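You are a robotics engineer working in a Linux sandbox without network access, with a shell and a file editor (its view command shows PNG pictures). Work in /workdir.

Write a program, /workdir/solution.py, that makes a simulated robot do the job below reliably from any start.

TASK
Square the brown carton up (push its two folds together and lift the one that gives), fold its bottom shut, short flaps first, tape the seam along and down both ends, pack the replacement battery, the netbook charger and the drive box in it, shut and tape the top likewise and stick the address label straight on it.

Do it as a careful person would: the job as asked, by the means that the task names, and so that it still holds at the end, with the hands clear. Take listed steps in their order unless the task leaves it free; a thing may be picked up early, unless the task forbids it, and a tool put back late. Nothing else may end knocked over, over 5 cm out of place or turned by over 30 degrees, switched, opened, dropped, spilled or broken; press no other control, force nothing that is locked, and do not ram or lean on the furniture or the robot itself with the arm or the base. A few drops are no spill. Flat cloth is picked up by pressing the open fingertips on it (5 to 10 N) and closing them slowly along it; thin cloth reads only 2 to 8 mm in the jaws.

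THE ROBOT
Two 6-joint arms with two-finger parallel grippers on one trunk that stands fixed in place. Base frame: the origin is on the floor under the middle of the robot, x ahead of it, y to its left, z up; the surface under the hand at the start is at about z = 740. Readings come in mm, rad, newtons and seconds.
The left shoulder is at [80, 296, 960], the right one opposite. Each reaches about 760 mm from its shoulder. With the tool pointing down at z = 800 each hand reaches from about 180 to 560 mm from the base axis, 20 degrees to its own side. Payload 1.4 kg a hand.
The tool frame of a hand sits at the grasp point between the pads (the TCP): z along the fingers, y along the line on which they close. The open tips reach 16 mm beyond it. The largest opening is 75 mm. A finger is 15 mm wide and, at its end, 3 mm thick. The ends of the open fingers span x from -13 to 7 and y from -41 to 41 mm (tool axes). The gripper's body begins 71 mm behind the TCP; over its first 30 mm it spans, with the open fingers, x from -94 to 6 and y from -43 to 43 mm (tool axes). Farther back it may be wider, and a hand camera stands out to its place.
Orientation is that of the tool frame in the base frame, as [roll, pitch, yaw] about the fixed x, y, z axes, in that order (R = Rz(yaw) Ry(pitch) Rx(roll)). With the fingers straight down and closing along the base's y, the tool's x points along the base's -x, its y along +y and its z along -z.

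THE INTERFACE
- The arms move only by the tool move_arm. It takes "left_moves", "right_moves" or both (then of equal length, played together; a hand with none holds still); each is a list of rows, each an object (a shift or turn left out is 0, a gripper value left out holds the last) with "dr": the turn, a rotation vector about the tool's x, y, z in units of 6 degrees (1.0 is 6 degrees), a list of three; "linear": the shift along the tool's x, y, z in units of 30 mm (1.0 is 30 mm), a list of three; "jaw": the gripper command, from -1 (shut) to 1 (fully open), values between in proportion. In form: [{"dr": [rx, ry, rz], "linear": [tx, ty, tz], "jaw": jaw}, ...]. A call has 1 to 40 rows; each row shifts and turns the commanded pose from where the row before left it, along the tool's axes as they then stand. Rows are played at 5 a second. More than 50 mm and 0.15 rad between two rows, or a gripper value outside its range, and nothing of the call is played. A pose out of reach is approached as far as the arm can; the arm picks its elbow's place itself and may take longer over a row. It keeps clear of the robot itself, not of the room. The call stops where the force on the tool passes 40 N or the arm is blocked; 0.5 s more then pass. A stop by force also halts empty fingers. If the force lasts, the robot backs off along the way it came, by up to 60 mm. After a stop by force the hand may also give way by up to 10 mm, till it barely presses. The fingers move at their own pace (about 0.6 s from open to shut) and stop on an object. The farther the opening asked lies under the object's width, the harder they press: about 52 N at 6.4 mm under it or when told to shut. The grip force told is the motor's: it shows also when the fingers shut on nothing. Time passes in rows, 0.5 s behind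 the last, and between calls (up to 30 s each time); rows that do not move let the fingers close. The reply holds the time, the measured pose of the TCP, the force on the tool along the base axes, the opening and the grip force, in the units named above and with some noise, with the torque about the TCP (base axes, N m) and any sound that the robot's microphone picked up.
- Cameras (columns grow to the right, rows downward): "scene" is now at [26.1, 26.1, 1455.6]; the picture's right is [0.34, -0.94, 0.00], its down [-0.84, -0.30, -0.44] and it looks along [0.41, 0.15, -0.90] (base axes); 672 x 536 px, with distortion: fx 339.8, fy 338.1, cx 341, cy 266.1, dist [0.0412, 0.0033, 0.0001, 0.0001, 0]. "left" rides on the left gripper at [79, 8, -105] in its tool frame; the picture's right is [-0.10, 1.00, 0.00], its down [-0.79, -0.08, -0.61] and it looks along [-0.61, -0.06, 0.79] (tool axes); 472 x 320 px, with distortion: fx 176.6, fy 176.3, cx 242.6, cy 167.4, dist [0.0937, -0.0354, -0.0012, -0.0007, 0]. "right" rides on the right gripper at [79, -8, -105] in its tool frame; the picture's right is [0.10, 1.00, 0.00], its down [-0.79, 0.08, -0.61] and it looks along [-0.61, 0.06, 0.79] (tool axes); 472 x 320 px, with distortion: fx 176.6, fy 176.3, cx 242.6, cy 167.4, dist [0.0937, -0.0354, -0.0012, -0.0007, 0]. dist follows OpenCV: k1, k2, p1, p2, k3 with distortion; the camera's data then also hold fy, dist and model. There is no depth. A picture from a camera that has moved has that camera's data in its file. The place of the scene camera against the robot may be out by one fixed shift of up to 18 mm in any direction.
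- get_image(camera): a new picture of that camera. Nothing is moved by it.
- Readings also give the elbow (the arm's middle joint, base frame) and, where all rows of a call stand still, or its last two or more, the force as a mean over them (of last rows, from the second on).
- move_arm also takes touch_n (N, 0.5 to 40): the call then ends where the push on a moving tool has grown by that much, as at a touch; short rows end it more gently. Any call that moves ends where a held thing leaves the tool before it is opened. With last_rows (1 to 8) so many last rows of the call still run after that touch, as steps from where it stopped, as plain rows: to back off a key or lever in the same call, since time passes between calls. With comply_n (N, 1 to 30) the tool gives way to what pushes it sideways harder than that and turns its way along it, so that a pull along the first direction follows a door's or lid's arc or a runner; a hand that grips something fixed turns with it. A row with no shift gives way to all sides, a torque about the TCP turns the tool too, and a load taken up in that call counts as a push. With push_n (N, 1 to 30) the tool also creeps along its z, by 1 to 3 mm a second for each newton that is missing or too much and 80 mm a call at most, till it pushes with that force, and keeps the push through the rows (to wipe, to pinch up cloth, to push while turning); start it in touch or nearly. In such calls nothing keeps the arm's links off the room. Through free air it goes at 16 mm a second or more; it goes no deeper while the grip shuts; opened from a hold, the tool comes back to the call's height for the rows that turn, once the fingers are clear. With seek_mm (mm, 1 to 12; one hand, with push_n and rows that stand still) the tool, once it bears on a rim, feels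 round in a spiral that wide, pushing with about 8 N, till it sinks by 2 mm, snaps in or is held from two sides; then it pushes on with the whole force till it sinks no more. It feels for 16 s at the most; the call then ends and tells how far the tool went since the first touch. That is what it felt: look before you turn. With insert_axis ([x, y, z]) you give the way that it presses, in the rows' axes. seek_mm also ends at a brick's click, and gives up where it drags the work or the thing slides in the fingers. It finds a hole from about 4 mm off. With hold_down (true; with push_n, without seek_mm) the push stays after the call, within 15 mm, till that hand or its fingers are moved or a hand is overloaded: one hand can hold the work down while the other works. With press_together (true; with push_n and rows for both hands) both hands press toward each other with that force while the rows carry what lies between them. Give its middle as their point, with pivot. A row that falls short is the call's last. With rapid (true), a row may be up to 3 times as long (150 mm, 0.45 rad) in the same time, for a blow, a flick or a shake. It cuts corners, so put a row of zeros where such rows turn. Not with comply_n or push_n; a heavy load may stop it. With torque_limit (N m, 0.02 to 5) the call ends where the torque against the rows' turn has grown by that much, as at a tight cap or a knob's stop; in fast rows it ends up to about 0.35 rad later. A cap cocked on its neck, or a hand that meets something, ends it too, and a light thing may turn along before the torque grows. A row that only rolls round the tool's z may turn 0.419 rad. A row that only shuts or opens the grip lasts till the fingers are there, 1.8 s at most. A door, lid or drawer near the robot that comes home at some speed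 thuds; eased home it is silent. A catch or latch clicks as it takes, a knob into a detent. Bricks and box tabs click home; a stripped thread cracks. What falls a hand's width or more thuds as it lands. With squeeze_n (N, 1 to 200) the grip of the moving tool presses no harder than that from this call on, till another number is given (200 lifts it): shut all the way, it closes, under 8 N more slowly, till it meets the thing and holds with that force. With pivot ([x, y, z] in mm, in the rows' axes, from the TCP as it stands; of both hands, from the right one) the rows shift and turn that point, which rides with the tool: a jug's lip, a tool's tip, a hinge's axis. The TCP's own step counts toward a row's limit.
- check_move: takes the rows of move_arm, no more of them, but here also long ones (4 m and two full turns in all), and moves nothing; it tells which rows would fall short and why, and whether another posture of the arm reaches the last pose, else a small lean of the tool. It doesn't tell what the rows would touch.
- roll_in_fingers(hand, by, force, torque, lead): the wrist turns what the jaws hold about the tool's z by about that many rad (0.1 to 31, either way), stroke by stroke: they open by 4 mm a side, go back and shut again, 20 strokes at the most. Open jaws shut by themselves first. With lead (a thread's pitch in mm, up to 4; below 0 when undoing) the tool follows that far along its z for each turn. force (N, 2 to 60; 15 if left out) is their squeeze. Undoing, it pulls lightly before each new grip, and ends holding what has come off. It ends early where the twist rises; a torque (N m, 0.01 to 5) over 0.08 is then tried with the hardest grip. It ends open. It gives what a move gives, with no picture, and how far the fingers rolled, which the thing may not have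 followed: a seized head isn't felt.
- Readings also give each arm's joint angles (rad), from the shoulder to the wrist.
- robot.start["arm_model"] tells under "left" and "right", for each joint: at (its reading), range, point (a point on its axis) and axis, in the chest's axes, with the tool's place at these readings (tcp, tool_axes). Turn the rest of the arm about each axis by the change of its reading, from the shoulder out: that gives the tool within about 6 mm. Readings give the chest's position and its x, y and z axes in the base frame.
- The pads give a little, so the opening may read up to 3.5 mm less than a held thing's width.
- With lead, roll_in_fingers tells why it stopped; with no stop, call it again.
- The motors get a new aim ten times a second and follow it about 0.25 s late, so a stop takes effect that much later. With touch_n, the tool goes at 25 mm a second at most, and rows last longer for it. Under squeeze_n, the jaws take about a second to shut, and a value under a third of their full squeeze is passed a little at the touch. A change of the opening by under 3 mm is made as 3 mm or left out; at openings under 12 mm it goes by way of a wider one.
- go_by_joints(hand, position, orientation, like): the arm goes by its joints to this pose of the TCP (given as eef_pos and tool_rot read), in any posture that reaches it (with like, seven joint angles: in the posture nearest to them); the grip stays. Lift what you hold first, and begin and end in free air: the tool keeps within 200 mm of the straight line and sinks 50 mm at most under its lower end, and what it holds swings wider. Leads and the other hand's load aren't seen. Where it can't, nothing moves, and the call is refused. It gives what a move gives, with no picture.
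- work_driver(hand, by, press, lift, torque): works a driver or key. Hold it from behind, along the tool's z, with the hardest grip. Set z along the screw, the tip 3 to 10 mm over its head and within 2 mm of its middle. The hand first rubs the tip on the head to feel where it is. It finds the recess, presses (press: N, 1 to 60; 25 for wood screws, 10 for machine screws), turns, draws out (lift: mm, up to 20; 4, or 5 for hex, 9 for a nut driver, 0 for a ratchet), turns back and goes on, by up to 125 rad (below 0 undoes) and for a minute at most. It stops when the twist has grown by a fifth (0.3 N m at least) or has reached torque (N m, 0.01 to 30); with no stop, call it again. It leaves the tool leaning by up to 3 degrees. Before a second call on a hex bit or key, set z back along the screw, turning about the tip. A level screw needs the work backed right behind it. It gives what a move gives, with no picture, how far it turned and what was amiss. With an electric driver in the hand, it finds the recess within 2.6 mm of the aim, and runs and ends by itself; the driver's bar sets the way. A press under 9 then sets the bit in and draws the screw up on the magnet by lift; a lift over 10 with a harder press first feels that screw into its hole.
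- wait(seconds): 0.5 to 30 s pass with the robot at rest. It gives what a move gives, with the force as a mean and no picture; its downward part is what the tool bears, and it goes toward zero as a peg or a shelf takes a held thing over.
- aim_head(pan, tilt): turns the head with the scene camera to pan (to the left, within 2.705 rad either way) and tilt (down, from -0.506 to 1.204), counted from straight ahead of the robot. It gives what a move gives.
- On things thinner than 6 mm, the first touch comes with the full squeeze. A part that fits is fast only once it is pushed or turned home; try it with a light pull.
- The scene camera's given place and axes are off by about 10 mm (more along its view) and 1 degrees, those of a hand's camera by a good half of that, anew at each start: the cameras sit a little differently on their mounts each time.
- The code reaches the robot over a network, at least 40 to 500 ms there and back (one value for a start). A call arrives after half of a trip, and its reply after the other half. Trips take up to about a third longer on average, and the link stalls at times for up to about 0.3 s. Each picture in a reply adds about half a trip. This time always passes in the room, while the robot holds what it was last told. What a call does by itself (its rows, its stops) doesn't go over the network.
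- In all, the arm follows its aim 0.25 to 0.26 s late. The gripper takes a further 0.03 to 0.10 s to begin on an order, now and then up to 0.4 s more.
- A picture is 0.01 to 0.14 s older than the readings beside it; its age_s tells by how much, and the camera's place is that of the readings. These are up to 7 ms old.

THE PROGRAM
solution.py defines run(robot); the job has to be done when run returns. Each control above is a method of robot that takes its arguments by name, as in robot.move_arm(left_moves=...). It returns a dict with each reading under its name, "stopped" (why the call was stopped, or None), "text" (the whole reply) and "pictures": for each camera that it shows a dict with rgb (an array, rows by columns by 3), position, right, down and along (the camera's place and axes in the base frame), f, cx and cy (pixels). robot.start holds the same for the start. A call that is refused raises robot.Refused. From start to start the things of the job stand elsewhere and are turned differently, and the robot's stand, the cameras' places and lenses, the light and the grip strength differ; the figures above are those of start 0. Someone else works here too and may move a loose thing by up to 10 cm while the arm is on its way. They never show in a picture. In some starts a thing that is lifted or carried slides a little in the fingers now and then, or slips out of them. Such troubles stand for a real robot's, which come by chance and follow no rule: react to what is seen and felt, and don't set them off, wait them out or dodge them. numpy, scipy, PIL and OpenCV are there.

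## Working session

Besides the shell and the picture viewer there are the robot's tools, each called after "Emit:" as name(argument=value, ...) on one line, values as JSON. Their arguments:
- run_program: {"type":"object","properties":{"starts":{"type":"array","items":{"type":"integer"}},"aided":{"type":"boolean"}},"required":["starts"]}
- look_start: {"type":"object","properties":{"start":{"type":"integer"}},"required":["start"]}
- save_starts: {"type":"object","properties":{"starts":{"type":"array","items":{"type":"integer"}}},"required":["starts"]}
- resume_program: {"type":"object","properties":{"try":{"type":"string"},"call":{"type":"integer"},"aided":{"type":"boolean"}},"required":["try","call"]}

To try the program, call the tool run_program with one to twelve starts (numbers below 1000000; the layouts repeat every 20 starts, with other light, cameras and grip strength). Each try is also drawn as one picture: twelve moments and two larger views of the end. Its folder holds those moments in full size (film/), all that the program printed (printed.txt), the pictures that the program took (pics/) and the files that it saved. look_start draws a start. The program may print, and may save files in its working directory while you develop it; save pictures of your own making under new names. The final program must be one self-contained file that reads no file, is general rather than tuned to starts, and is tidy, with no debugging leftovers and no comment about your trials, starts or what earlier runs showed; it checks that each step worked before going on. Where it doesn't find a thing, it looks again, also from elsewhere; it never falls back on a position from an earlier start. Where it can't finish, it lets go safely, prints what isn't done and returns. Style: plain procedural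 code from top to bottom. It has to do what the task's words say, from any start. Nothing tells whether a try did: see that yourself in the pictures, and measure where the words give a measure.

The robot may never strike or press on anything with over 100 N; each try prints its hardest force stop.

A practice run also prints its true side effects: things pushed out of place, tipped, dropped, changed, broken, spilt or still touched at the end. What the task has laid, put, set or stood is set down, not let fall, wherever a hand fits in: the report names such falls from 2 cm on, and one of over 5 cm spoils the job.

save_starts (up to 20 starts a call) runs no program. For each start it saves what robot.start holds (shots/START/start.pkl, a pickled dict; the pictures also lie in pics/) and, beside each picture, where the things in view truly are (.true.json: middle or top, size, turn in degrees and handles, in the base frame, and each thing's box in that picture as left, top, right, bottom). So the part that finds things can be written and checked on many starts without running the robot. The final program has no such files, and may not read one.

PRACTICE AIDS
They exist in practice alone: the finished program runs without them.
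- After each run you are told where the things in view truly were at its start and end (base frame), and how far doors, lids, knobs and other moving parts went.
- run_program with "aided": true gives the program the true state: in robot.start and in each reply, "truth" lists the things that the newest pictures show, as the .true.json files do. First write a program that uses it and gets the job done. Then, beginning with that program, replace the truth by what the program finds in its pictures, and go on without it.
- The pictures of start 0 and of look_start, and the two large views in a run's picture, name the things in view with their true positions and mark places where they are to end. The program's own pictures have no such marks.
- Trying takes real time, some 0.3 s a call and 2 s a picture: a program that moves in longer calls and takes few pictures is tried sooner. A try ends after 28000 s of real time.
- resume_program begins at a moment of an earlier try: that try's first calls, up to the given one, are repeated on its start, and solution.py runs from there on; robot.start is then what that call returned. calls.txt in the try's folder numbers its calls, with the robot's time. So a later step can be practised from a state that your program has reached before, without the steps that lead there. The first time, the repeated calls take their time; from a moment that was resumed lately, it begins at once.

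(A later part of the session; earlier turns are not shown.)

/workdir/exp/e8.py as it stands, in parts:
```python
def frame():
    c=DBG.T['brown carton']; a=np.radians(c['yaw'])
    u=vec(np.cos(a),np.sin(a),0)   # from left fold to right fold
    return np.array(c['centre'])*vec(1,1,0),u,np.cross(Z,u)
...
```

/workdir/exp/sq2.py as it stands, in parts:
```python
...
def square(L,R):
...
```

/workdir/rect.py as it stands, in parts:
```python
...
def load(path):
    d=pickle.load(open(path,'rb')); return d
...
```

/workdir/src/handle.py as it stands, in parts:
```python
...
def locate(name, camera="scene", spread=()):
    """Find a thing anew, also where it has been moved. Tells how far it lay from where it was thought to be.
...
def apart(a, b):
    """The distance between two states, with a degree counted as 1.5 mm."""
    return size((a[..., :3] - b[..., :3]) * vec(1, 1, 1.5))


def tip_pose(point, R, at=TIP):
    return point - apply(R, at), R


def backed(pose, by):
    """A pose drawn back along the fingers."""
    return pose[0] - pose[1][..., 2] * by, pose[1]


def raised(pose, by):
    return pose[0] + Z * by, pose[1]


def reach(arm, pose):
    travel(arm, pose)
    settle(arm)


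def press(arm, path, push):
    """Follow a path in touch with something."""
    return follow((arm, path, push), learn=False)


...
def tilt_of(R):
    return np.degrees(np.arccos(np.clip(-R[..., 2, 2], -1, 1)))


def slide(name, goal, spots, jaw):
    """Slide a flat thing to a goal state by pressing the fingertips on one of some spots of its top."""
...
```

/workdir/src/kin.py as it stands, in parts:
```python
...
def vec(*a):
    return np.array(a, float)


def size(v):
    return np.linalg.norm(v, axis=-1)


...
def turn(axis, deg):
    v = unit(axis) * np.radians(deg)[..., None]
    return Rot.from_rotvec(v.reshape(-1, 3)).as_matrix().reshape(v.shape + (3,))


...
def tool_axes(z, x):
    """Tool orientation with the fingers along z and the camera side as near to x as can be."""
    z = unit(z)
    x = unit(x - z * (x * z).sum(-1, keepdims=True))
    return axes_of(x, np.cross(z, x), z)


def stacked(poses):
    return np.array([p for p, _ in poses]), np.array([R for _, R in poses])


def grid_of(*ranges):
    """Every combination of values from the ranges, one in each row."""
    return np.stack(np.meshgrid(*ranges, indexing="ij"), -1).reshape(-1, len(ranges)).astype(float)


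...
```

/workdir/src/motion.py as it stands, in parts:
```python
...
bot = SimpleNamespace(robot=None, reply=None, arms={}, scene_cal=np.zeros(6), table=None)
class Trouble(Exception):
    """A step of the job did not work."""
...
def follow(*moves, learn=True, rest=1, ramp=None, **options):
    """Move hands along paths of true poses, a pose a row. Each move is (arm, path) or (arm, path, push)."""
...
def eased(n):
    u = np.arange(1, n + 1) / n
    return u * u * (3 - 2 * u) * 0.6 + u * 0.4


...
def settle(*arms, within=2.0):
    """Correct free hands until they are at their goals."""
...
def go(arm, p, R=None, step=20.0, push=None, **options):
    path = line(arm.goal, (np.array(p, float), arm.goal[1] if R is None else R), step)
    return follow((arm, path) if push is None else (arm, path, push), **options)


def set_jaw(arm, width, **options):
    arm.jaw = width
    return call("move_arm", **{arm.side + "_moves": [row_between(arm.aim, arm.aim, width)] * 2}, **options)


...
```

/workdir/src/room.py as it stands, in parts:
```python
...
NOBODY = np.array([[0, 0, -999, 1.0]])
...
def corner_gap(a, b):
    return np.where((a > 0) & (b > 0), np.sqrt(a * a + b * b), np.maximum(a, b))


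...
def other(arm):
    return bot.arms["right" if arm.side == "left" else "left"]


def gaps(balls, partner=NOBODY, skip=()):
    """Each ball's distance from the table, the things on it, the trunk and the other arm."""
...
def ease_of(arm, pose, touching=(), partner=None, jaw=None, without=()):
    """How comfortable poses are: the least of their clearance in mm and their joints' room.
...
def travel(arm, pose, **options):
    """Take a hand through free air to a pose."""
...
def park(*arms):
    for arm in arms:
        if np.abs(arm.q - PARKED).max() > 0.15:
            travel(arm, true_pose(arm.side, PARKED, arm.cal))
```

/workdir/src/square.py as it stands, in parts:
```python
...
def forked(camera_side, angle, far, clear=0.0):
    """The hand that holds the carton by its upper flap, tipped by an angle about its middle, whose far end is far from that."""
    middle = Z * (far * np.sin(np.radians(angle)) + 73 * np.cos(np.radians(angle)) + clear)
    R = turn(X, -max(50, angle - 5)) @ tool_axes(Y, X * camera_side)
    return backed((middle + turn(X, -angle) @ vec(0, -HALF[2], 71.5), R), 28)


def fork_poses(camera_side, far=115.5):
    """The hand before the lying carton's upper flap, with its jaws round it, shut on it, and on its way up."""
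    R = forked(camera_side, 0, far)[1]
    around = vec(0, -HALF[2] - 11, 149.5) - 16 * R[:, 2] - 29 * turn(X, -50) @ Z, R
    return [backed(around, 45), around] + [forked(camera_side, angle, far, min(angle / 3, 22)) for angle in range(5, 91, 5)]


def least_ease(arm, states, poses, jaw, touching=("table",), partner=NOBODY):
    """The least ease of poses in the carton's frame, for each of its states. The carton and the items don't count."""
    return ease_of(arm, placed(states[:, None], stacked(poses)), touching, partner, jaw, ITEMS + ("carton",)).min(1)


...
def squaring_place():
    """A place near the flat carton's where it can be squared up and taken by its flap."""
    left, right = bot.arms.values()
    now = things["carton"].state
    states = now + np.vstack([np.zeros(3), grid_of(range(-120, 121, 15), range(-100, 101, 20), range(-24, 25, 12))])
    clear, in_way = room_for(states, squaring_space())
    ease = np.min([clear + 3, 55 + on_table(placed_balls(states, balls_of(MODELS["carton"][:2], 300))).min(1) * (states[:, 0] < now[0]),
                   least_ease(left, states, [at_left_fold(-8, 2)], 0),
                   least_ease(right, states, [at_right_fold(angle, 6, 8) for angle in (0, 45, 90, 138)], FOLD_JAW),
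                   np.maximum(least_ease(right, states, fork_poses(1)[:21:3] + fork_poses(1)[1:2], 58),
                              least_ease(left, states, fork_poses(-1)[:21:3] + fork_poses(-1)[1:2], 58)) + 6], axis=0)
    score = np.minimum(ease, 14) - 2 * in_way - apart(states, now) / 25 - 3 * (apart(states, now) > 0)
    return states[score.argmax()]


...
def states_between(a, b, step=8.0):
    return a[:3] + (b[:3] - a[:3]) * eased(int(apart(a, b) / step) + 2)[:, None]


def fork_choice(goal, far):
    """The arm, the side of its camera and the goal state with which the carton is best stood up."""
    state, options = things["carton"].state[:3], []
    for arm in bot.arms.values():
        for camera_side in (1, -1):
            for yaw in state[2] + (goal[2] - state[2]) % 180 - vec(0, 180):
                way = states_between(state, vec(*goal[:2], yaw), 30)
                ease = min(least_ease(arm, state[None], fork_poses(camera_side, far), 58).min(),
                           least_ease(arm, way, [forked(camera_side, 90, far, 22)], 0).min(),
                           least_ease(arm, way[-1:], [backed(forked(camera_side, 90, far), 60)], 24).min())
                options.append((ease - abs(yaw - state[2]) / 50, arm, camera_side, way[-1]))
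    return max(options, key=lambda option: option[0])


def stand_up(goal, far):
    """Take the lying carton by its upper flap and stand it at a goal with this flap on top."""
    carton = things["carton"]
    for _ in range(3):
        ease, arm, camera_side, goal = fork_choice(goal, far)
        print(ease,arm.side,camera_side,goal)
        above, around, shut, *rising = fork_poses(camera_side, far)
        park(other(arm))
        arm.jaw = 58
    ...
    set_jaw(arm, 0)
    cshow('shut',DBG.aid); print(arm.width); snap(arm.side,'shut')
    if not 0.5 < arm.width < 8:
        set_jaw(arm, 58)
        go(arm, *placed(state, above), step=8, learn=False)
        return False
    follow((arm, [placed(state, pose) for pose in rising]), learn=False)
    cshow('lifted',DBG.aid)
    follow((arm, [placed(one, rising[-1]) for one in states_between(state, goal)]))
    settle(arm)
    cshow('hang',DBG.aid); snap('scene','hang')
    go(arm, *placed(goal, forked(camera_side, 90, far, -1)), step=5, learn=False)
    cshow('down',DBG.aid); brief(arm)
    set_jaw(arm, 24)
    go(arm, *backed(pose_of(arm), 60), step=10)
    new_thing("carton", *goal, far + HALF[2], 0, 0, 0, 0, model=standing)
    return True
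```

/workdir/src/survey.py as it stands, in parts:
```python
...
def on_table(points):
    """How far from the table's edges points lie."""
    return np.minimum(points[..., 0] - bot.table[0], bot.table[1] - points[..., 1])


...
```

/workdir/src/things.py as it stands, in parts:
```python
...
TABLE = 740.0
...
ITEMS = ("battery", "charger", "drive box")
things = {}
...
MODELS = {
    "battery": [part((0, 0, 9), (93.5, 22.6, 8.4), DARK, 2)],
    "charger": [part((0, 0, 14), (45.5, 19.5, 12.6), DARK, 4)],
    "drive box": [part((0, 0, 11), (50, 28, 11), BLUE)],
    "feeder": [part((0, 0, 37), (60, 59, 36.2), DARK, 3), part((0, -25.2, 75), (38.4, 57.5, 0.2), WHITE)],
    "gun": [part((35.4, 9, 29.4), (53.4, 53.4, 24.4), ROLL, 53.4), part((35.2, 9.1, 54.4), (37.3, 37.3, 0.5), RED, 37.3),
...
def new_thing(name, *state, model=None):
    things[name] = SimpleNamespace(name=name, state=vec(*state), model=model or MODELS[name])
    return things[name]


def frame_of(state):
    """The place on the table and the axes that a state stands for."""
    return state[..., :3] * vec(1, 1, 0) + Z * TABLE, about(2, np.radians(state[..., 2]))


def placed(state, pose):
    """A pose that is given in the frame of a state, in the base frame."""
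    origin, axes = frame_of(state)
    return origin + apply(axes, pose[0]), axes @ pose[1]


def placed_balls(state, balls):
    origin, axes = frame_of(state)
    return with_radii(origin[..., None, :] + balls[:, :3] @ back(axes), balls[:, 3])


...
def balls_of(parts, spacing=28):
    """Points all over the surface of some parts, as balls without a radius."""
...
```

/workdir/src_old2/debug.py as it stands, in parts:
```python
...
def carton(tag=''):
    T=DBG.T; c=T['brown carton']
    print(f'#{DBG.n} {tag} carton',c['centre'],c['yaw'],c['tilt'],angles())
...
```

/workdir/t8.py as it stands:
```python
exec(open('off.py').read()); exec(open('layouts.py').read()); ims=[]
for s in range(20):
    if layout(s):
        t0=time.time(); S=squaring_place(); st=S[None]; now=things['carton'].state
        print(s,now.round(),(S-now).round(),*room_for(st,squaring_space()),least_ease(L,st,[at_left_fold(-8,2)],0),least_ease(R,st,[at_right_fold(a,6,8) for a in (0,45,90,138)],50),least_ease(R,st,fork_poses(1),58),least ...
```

```bash
cd /workdir; export OMP_NUM_THREADS=1 OPENBLAS_NUM_THREADS=1; python3 - <<'E'
s=open('src/square.py').read()
s=s.replace('''for angle in range(5, 91, 5)]
''','''for angle in range(5, 56, 5)]


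def carry_poses(camera_side, far, start, goal):
    """The hand that takes the tipped carton from one state to another and lets it hang upright on the way."""
    u = eased(int(apart(start, goal) / 8) + 8)
    return [placed(start + (goal - start) * k, forked(camera_side, min(55 + 45 * k, 90), far, 22)) for k in u]
''')
s=s.replace('''np.maximum(least_ease(right, states, fork_poses(1)[:21:3] + fork_poses(1)[1:2], 58),
                              least_ease(left, states, fork_poses(-1)[:21:3] + fork_poses(-1)[1:2], 58)) + 6], axis=0)''','''6 + np.maximum(least_ease(right, states, fork_poses(1)[1::2], 58), least_ease(left, states, fork_poses(-1)[1::2], 58))],
                  axis=0)''')
a=s.index("def fork_choice"); b=s.index("def stand_up")
s=s[:a]+'''def fork_choice(state, goal, far):
    """The ease, the arm, the side of its camera and the goal state with which the lying carton is best stood up."""
    options = []
    for arm in bot.arms.values():
        for camera_side in (1, -1):
            for yaw in state[2] + (goal[2] - state[2]) % 180 - vec(0, 180):
                end = vec(*goal[:2], yaw)
                poses = [placed(state, pose) for pose in fork_poses(camera_side, far)] + carry_poses(camera_side, far, state, end)
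                poses.append(placed(end, backed(forked(camera_side, 90, far), 60)))
                ease = ease_of(arm, stacked(poses), (), NOBODY, 58, ITEMS + ("carton",)).min()
                options.append((min(ease, 15) - abs(yaw - state[2]) / 30, arm, camera_side, end))
    return max(options, key=lambda option: option[0])


'''+s[b:]
s=s.replace("fork_choice(goal, far)\n","fork_choice(carton.state[:3], goal, far)\n")
s=s.replace("follow((arm, [placed(one, rising[-1]) for one in states_between(state, goal)]))","follow((arm, carry_poses(camera_side, far, state, goal)))")
open('src/square.py','w').write(s)
E
cat >> src/handle.py <<'E'


def item_grips(name, shifts=(0,), leans=(0,)):
    """Poses of a hand that holds an item across its width, in the item's frame."""
    flip, tilt, shift, lean = grid_of((1, -1), range(-45, 46, 15), shifts, leans).T
    R = turn(X, lean) @ turn(Y, tilt) @ tool_axes(-Z, X * flip[:, None])
    height = 4 + 7.5 * np.abs(R[:, 2, 0]) + max(0, 2 * MODELS[name][0][2][2] - 22)
    return tip_pose(np.c_[shift, 0 * shift, height] + R[:, :, 2] * vec(8, 0, 0), R)


def open_for(name):
    return min(75, 2 * MODELS[name][0][2][1] + 20)


def take(arm, name, grip, jaw, width, squeeze, load):
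    """Grip a thing. Tells whether it is in the hand; it is not if it had been moved or the jaws missed it."""
    thing = things[name]
    arm.jaw = jaw
    reach(arm, backed(placed(thing.state, grip), 55))
    if locate(name, arm.side) > 20:
        return False
    pose = placed(thing.state, grip)
    go(arm, *backed(pose, 30), step=10)
    stopped = go(arm, *pose, step=7, touch_n=None) if False else go(arm, *pose, step=7)
    settle(arm)
    set_jaw(arm, 0, squeeze_n=squeeze)
    print('take',name,arm.side,arm.width)
    if stopped or abs(arm.width - width) > 5:
        set_jaw(arm, jaw)
        go(arm, *backed(pose, 55), step=10, learn=False)
        return False
    arm.holds = np.c_[(balls_of(MODELS[name])[:, :3] - grip[0]) @ grip[1], np.full(len(balls_of(MODELS[name])), 2.0)]
    arm.load = load[0], (load[1] - grip[0]) @ grip[1]
    del things[name]
    return True


def set_down(arm, pose, jaw):
    """Lower what the hand holds from a little above a pose till it rests, and open the jaws."""
    settle(arm)
    go(arm, *raised(pose, 2), step=6, learn=False)
    arm.load = None
    press(arm, [raised(pose, 1), pose, pose], np.zeros(3))
    set_jaw(arm, jaw)
    arm.holds = ()


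WEIGHTS = {"battery": 3.0, "charger": 1.8, "drive box": 1.3}


def take_item(arm, name, grip):
    half = MODELS[name][0][2]
    return take(arm, name, grip, open_for(name), 2 * half[1] - 1, 14 if name == "drive box" else 25, (WEIGHTS[name], Z * half[2]))


def grip_ease(arm, name, states, grips):
    """The ease of each grip on an item in each state."""
    poses = placed(states[:, None], grips)
    return np.minimum(*[ease_of(arm, pose, ("table",), NOBODY, open_for(name), (name,)) for pose in (poses, backed(poses, 55))])


def fetch_nearer(name):
    """Slide an item that no grip reaches toward the nearer shoulder."""
    state = things[name].state
    shoulder = vec(60, 300 * np.sign(state[1]))
    states = state + grid_of(range(-90, 1, 15), range(-60, 61, 15), (0,))
    clear = gaps(placed_balls(states, balls_of(MODELS[name])), skip=(name, "table")).min(1)
    goal = states[np.argmax(np.minimum(clear, 20) * 4 - size(states[:, :2] - shoulder) - apart(states, state) / 2)]
    slide(name, goal, [Z * 2 * MODELS[name][0][2][2]], 0)


def move_item(name, zones):
    """Put an item down outside the first of some zones, and outside the others too if there is room."""
    grips, balls = item_grips(name), balls_of(MODELS[name], 50)
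    for _ in range(5):
        now = things[name].state
        states = grid_of(range(int(bot.table[0]) + 20, 560, 25), range(-400, int(bot.table[1]) - 30, 25), now[2] + np.arange(-90, 91, 22.5))
        spread = placed_balls(states, balls)
        states = states[(gaps(spread, skip=(name, "table")).min(1) > 22) & (on_table(spread).min(1) > -12)]
        inside = np.array([item_gap(name, states, zone) < 22 for zone in zones])
        cost = apart(states, now) / 60 + 200 * inside[0] + 7 * inside[1:].any(0) + 3 * inside[1:].sum(0)
        order = np.argsort(cost)[:900]
        options = []
        for arm in bot.arms.values():
            here = np.minimum(grip_ease(arm, name, now[None], grips)[0], 12)
            if here.max() > 2:
                usable = np.flatnonzero(here > 2)
                some = grips[0][usable], grips[1][usable]
                ease = np.minimum(grip_ease(arm, name, states[order], some), here[usable])
                score = ease - 100 * (ease < 2) - cost[order, None] - tilt_of(some[1]) / 12
                i, k = np.unravel_index(score.argmax(), score.shape)
                options.append((score[i, k], arm, (some[0][k], some[1][k]), states[order[i]]))
        if not options:
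            fetch_nearer(name)
            continue
        score, arm, grip, goal = max(options, key=lambda option: option[0])
        print('move',name,round(score),arm.side,now.round(),goal.round(),tilt_of(grip[1]).round())
        if score < -90:
            raise Trouble("no room for the " + name)
        park(other(arm))
        if take_item(arm, name, grip):
            go(arm, *raised(arm.goal, 45), step=10)
            travel(arm, raised(placed(goal, grip), 40))
            set_down(arm, placed(goal, grip), open_for(name))
            new_thing(name, *goal)
            go(arm, *backed(placed(goal, grip), 55), step=10)
            locate(name, arm.side)
            return
    raise Trouble("the %s could not be moved" % name)


def item_gap(name, states, zone):
    """How far an item lies from the low balls of a zone, for each of its states."""
    low = zone[zone[:, 2] - zone[:, 3] < TABLE + 45]
    cells = np.unique((low[:, :2] / 14).round(), axis=0) * 14
    origin, axes = frame_of(states)
    x, y = np.moveaxis(np.abs((cells - origin[:, None, :2]) @ axes[:, :2, :2]) - MODELS[name][0][2][:2], -1, 0)
    return corner_gap(x, y).min(1)


def clear(*zones):
    """Move the items out of the first zone; the other zones will be needed later."""
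    for name in ITEMS:
        if name in things and item_gap(name, things[name].state[None], zones[0])[0] < 10:
            move_item(name, zones)
E
sed -i 's/stopped = go(arm, \*pose, step=7, touch_n=None) if False else go/stopped = go/' src/handle.py
python3 t8.py
```

```text
0 [259.  30. -83.] [ 90.  40. -12.] [23.9] [1] [53.9] [16.9] [14.7] [13.2] 1.4s
1 [503.  36. -82.] [-60. -40. -24.] [50.8] [0] [41.6] [14.] [31.5] [76.6] 1.2s
2 [312. -76. -90.] [ 30.   0. -12.] [15.2] [0] [54.1] [18.9] [12.1] [5.9] 1.3s
4 [266. -74. -65.] [ 90. -20. -12.] [12.9] [0] [49.7] [35.8] [16.5] [-59.9] 1.1s
5 [ 389.  -11. -105.] [0. 0. 0.] [14.5] [0] [54.2] [36.6] [37.8] [40.4] 1.3s
6 [ 403. -142.  -86.] [0. 0. 0.] [22.2] [0] [54.3] [34.3] [45.1] [-89.4] 1.4s
9 [291. -13. -73.] [ 60. -20. -24.] [45.1] [0] [54.] [42.7] [18.] [15.4] 1.5s
11 [ 476. -161.  -93.] [0. 0. 0.] [17.1] [0] [24.3] [13.] [63.9] [-111.3] 1.4s
12 [ 290.   37. -103.] [60.  0.  0.] [21.6] [1] [54.] [25.3] [19.4] [13.3] 1.8s
13 [256. 104. -75.] [ 90. -20. -24.] [31.9] [1] [54.] [21.8] [13.4] [10.7] 1.5s
17 [377. -78. -90.] [0. 0. 0.] [32.7] [0] [54.1] [22.7] [28.5] [28.8] 1.5s
```

```bash
cd /workdir && ls -la . src exp && wc -l src/*.py
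```

```text
.:
total 236
drwxr-xr-x 11 agent agent  4096 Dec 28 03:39 .
drwxr-xr-x 22 root  root   4096 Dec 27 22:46 ..
-rw-r--r--  1 agent agent  3061 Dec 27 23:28 cal0.py
-rw-r--r--  1 agent agent  2184 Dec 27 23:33 cal1.py
-rw-r--r--  1 agent agent  2135 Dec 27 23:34 cal2.py
-rw-r--r--  1 agent agent  1394 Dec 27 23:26 dev.py
-rw-r--r--  1 agent agent  1761 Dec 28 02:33 dry.py
drwxr-xr-x  2 agent agent  4096 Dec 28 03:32 exp
-rwxr-xr-x  1 agent agent    35 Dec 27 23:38 last.sh
-rw-r--r--  1 agent agent  1685 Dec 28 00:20 lay.py
-rw-r--r--  1 agent agent  1326 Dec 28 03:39 layouts.py
-rwxr-xr-x  1 agent agent   101 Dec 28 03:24 mk.sh
-rw-r--r--  1 agent agent   796 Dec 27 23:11 montage.py
-rw-r--r--  1 agent agent  1768 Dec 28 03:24 off.py
-rw-r--r--  1 agent agent    51 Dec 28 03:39 parts.txt
drwxr-xr-x  2 agent agent  4096 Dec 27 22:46 pics
-rw-r--r--  1 agent agent  1739 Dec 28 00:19 rect.py
drwxr-xr-x 59 agent agent  4096 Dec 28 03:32 runs
-rw-r--r--  1 agent agent  1060 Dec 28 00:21 scan1.py
-rw-r--r--  1 agent agent  1402 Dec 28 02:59 scan10.py
-rw-r--r--  1 agent agent   395 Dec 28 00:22 scan2.py
-rw-r--r--  1 agent agent  1537 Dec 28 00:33 scan3.py
-rw-r--r--  1 agent agent  1336 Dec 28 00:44 scan4.py
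-rw-r--r--  1 agent agent   773 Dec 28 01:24 scan5.py
-rw-r--r--  1 agent agent  1177 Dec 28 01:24 scan6.py
-rw-r--r--  1 agent agent   889 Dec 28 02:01 scan7.py
-rw-r--r--  1 agent agent  1167 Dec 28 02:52 scan8.py
-rw-r--r--  1 agent agent  1822 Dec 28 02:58 scan9.py
drwxr-xr-x 22 agent agent  4096 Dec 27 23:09 shots
-rw-r--r--  1 agent agent 46332 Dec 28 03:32 solution.py
drwxr-xr-x  2 agent agent  4096 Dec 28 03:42 src
drwxr-xr-x  2 agent agent  4096 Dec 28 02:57 src_old
drwxr-xr-x  2 agent agent  4096 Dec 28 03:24 src_old2
drwxr-xr-x  3 agent agent  4096 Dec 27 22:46 start0
-rw-r--r--  1 agent agent   386 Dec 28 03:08 t1.py
-rw-r--r--  1 agent agent  1303 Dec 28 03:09 t2.py
-rw-r--r--  1 agent agent   925 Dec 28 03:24 t3.py
-rw-r--r--  1 agent agent  2431 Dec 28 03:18 t4.py
-rw-r--r--  1 agent agent   574 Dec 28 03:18 t5.py
-rw-r--r--  1 agent agent  1064 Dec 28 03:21 t6.py
-rw-r--r--  1 agent agent   459 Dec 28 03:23 t7.py
-rw-r--r--  1 agent agent   466 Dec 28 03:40 t8.py
-rw-r--r--  1 agent agent   495 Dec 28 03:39 t9.py
drwxr-xr-x  2 agent agent  4096 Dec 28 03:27 tmp
-rw-r--r--  1 agent agent  1833 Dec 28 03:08 vo.py

exp:
total 200
drwxr-xr-x  2 agent agent 4096 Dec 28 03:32 .
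drwxr-xr-x 11 agent agent 4096 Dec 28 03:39 ..
-rw-r--r--  1 agent agent 2098 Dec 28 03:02 collect.py
-rw-r--r--  1 agent agent 2234 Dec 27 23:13 e1.py
-rw-r--r--  1 agent agent  767 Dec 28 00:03 e10.py
-rw-r--r--  1 agent agent 2064 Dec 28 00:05 e11.py
-rw-r--r--  1 agent agent 1984 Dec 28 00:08 e12.py
-rw-r--r--  1 agent agent   53 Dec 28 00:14 e13.py
-rw-r--r--  1 agent agent 1089 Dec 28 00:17 e14.py
-rw-r--r--  1 agent agent 1141 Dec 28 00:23 e15.py
-rw-r--r--  1 agent agent 1161 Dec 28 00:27 e16.py
-rw-r--r--  1 agent agent 1105 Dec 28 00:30 e17.py
-rw-r--r--  1 agent agent  253 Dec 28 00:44 e18.py
-rw-r--r--  1 agent agent 1227 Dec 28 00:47 e19.py
-rw-r--r--  1 agent agent 1499 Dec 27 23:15 e2.py
-rw-r--r--  1 agent agent 1235 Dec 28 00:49 e20.py
-rw-r--r--  1 agent agent 1826 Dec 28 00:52 e21.py
-rw-r--r--  1 agent agent 1420 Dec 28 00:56 e22.py
-rw-r--r--  1 agent agent 1748 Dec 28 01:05 e23.py
-rw-r--r--  1 agent agent 1877 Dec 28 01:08 e24.py
-rw-r--r--  1 agent agent 1352 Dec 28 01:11 e25.py
-rw-r--r--  1 agent agent  240 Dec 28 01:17 e26.py
-rw-r--r--  1 agent agent  268 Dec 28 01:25 e27.py
-rw-r--r--  1 agent agent 1186 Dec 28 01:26 e28.py
-rw-r--r--  1 agent agent 1708 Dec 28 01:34 e29.py
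-rw-r--r--  1 agent agent 1280 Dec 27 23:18 e3.py
-rw-r--r--  1 agent agent 1381 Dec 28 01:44 e30.py
-rw-r--r--  1 agent agent  255 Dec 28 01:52 e31.py
-rw-r--r--  1 agent agent  150 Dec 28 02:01 e32.py
-rw-r--r--  1 agent agent  470 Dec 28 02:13 e33.py
-rw-r--r--  1 agent agent  895 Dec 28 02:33 e34.py
-rw-r--r--  1 agent agent 1082 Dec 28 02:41 e35.py
-rw-r--r--  1 agent agent  405 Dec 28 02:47 e36.py
-rw-r--r--  1 agent agent 1634 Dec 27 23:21 e4.py
-rw-r--r--  1 agent agent 1013 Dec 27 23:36 e5.py
-rw-r--r--  1 agent agent 1194 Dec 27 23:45 e6.py
-rw-r--r--  1 agent agent  927 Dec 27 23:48 e7.py
-rw-r--r--  1 agent agent 1655 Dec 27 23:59 e8.py
-rw-r--r--  1 agent agent 1868 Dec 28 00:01 e9.py
-rw-r--r--  1 agent agent  159 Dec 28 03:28 f1.py
-rw-r--r--  1 agent agent 1068 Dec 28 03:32 f2.py
-rw-r--r--  1 agent agent  790 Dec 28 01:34 flap.py
-rw-r--r--  1 agent agent 6968 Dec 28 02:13 fold.py
-rw-r--r--  1 agent agent 1519 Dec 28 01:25 fork.py
-rw-r--r--  1 agent agent 1608 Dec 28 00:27 gun.py
-rw-r--r--  1 agent agent 2398 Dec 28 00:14 sq.py
-rw-r--r--  1 agent agent 2365 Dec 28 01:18 sq2.py
-rw-r--r--  1 agent agent 2634 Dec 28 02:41 tape.py
-rw-r--r--  1 agent agent 2421 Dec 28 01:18 turn.py

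src:
total 104
drwxr-xr-x  2 agent agent  4096 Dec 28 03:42 .
drwxr-xr-x 11 agent agent  4096 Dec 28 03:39 ..
-rw-r--r--  1 agent agent   523 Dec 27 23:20 cam0.py
-rw-r--r--  1 agent agent  3320 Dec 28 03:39 debug.py
-rw-r--r--  1 agent agent  4742 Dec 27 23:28 edge0.py
-rw-r--r--  1 agent agent  9956 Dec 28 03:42 handle.py
-rw-r--r--  1 agent agent  3874 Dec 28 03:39 kin.py
-rw-r--r--  1 agent agent  9144 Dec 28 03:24 motion.py
-rw-r--r--  1 agent agent  4022 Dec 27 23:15 motion0.py
-rw-r--r--  1 agent agent  6213 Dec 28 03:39 room.py
-rw-r--r--  1 agent agent  9505 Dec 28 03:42 square.py
-rw-r--r--  1 agent agent  7460 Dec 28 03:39 survey.py
-rw-r--r--  1 agent agent  4762 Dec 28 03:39 things.py
-rw-r--r--  1 agent agent 12236 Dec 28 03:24 vision.py
   10 src/cam0.py
   46 src/debug.py
   89 src/edge0.py
  230 src/handle.py
  114 src/kin.py
  209 src/motion.py
   81 src/motion0.py
  129 src/room.py
  183 src/square.py
  144 src/survey.py
  101 src/things.py
  214 src/vision.py
 1550 total
```

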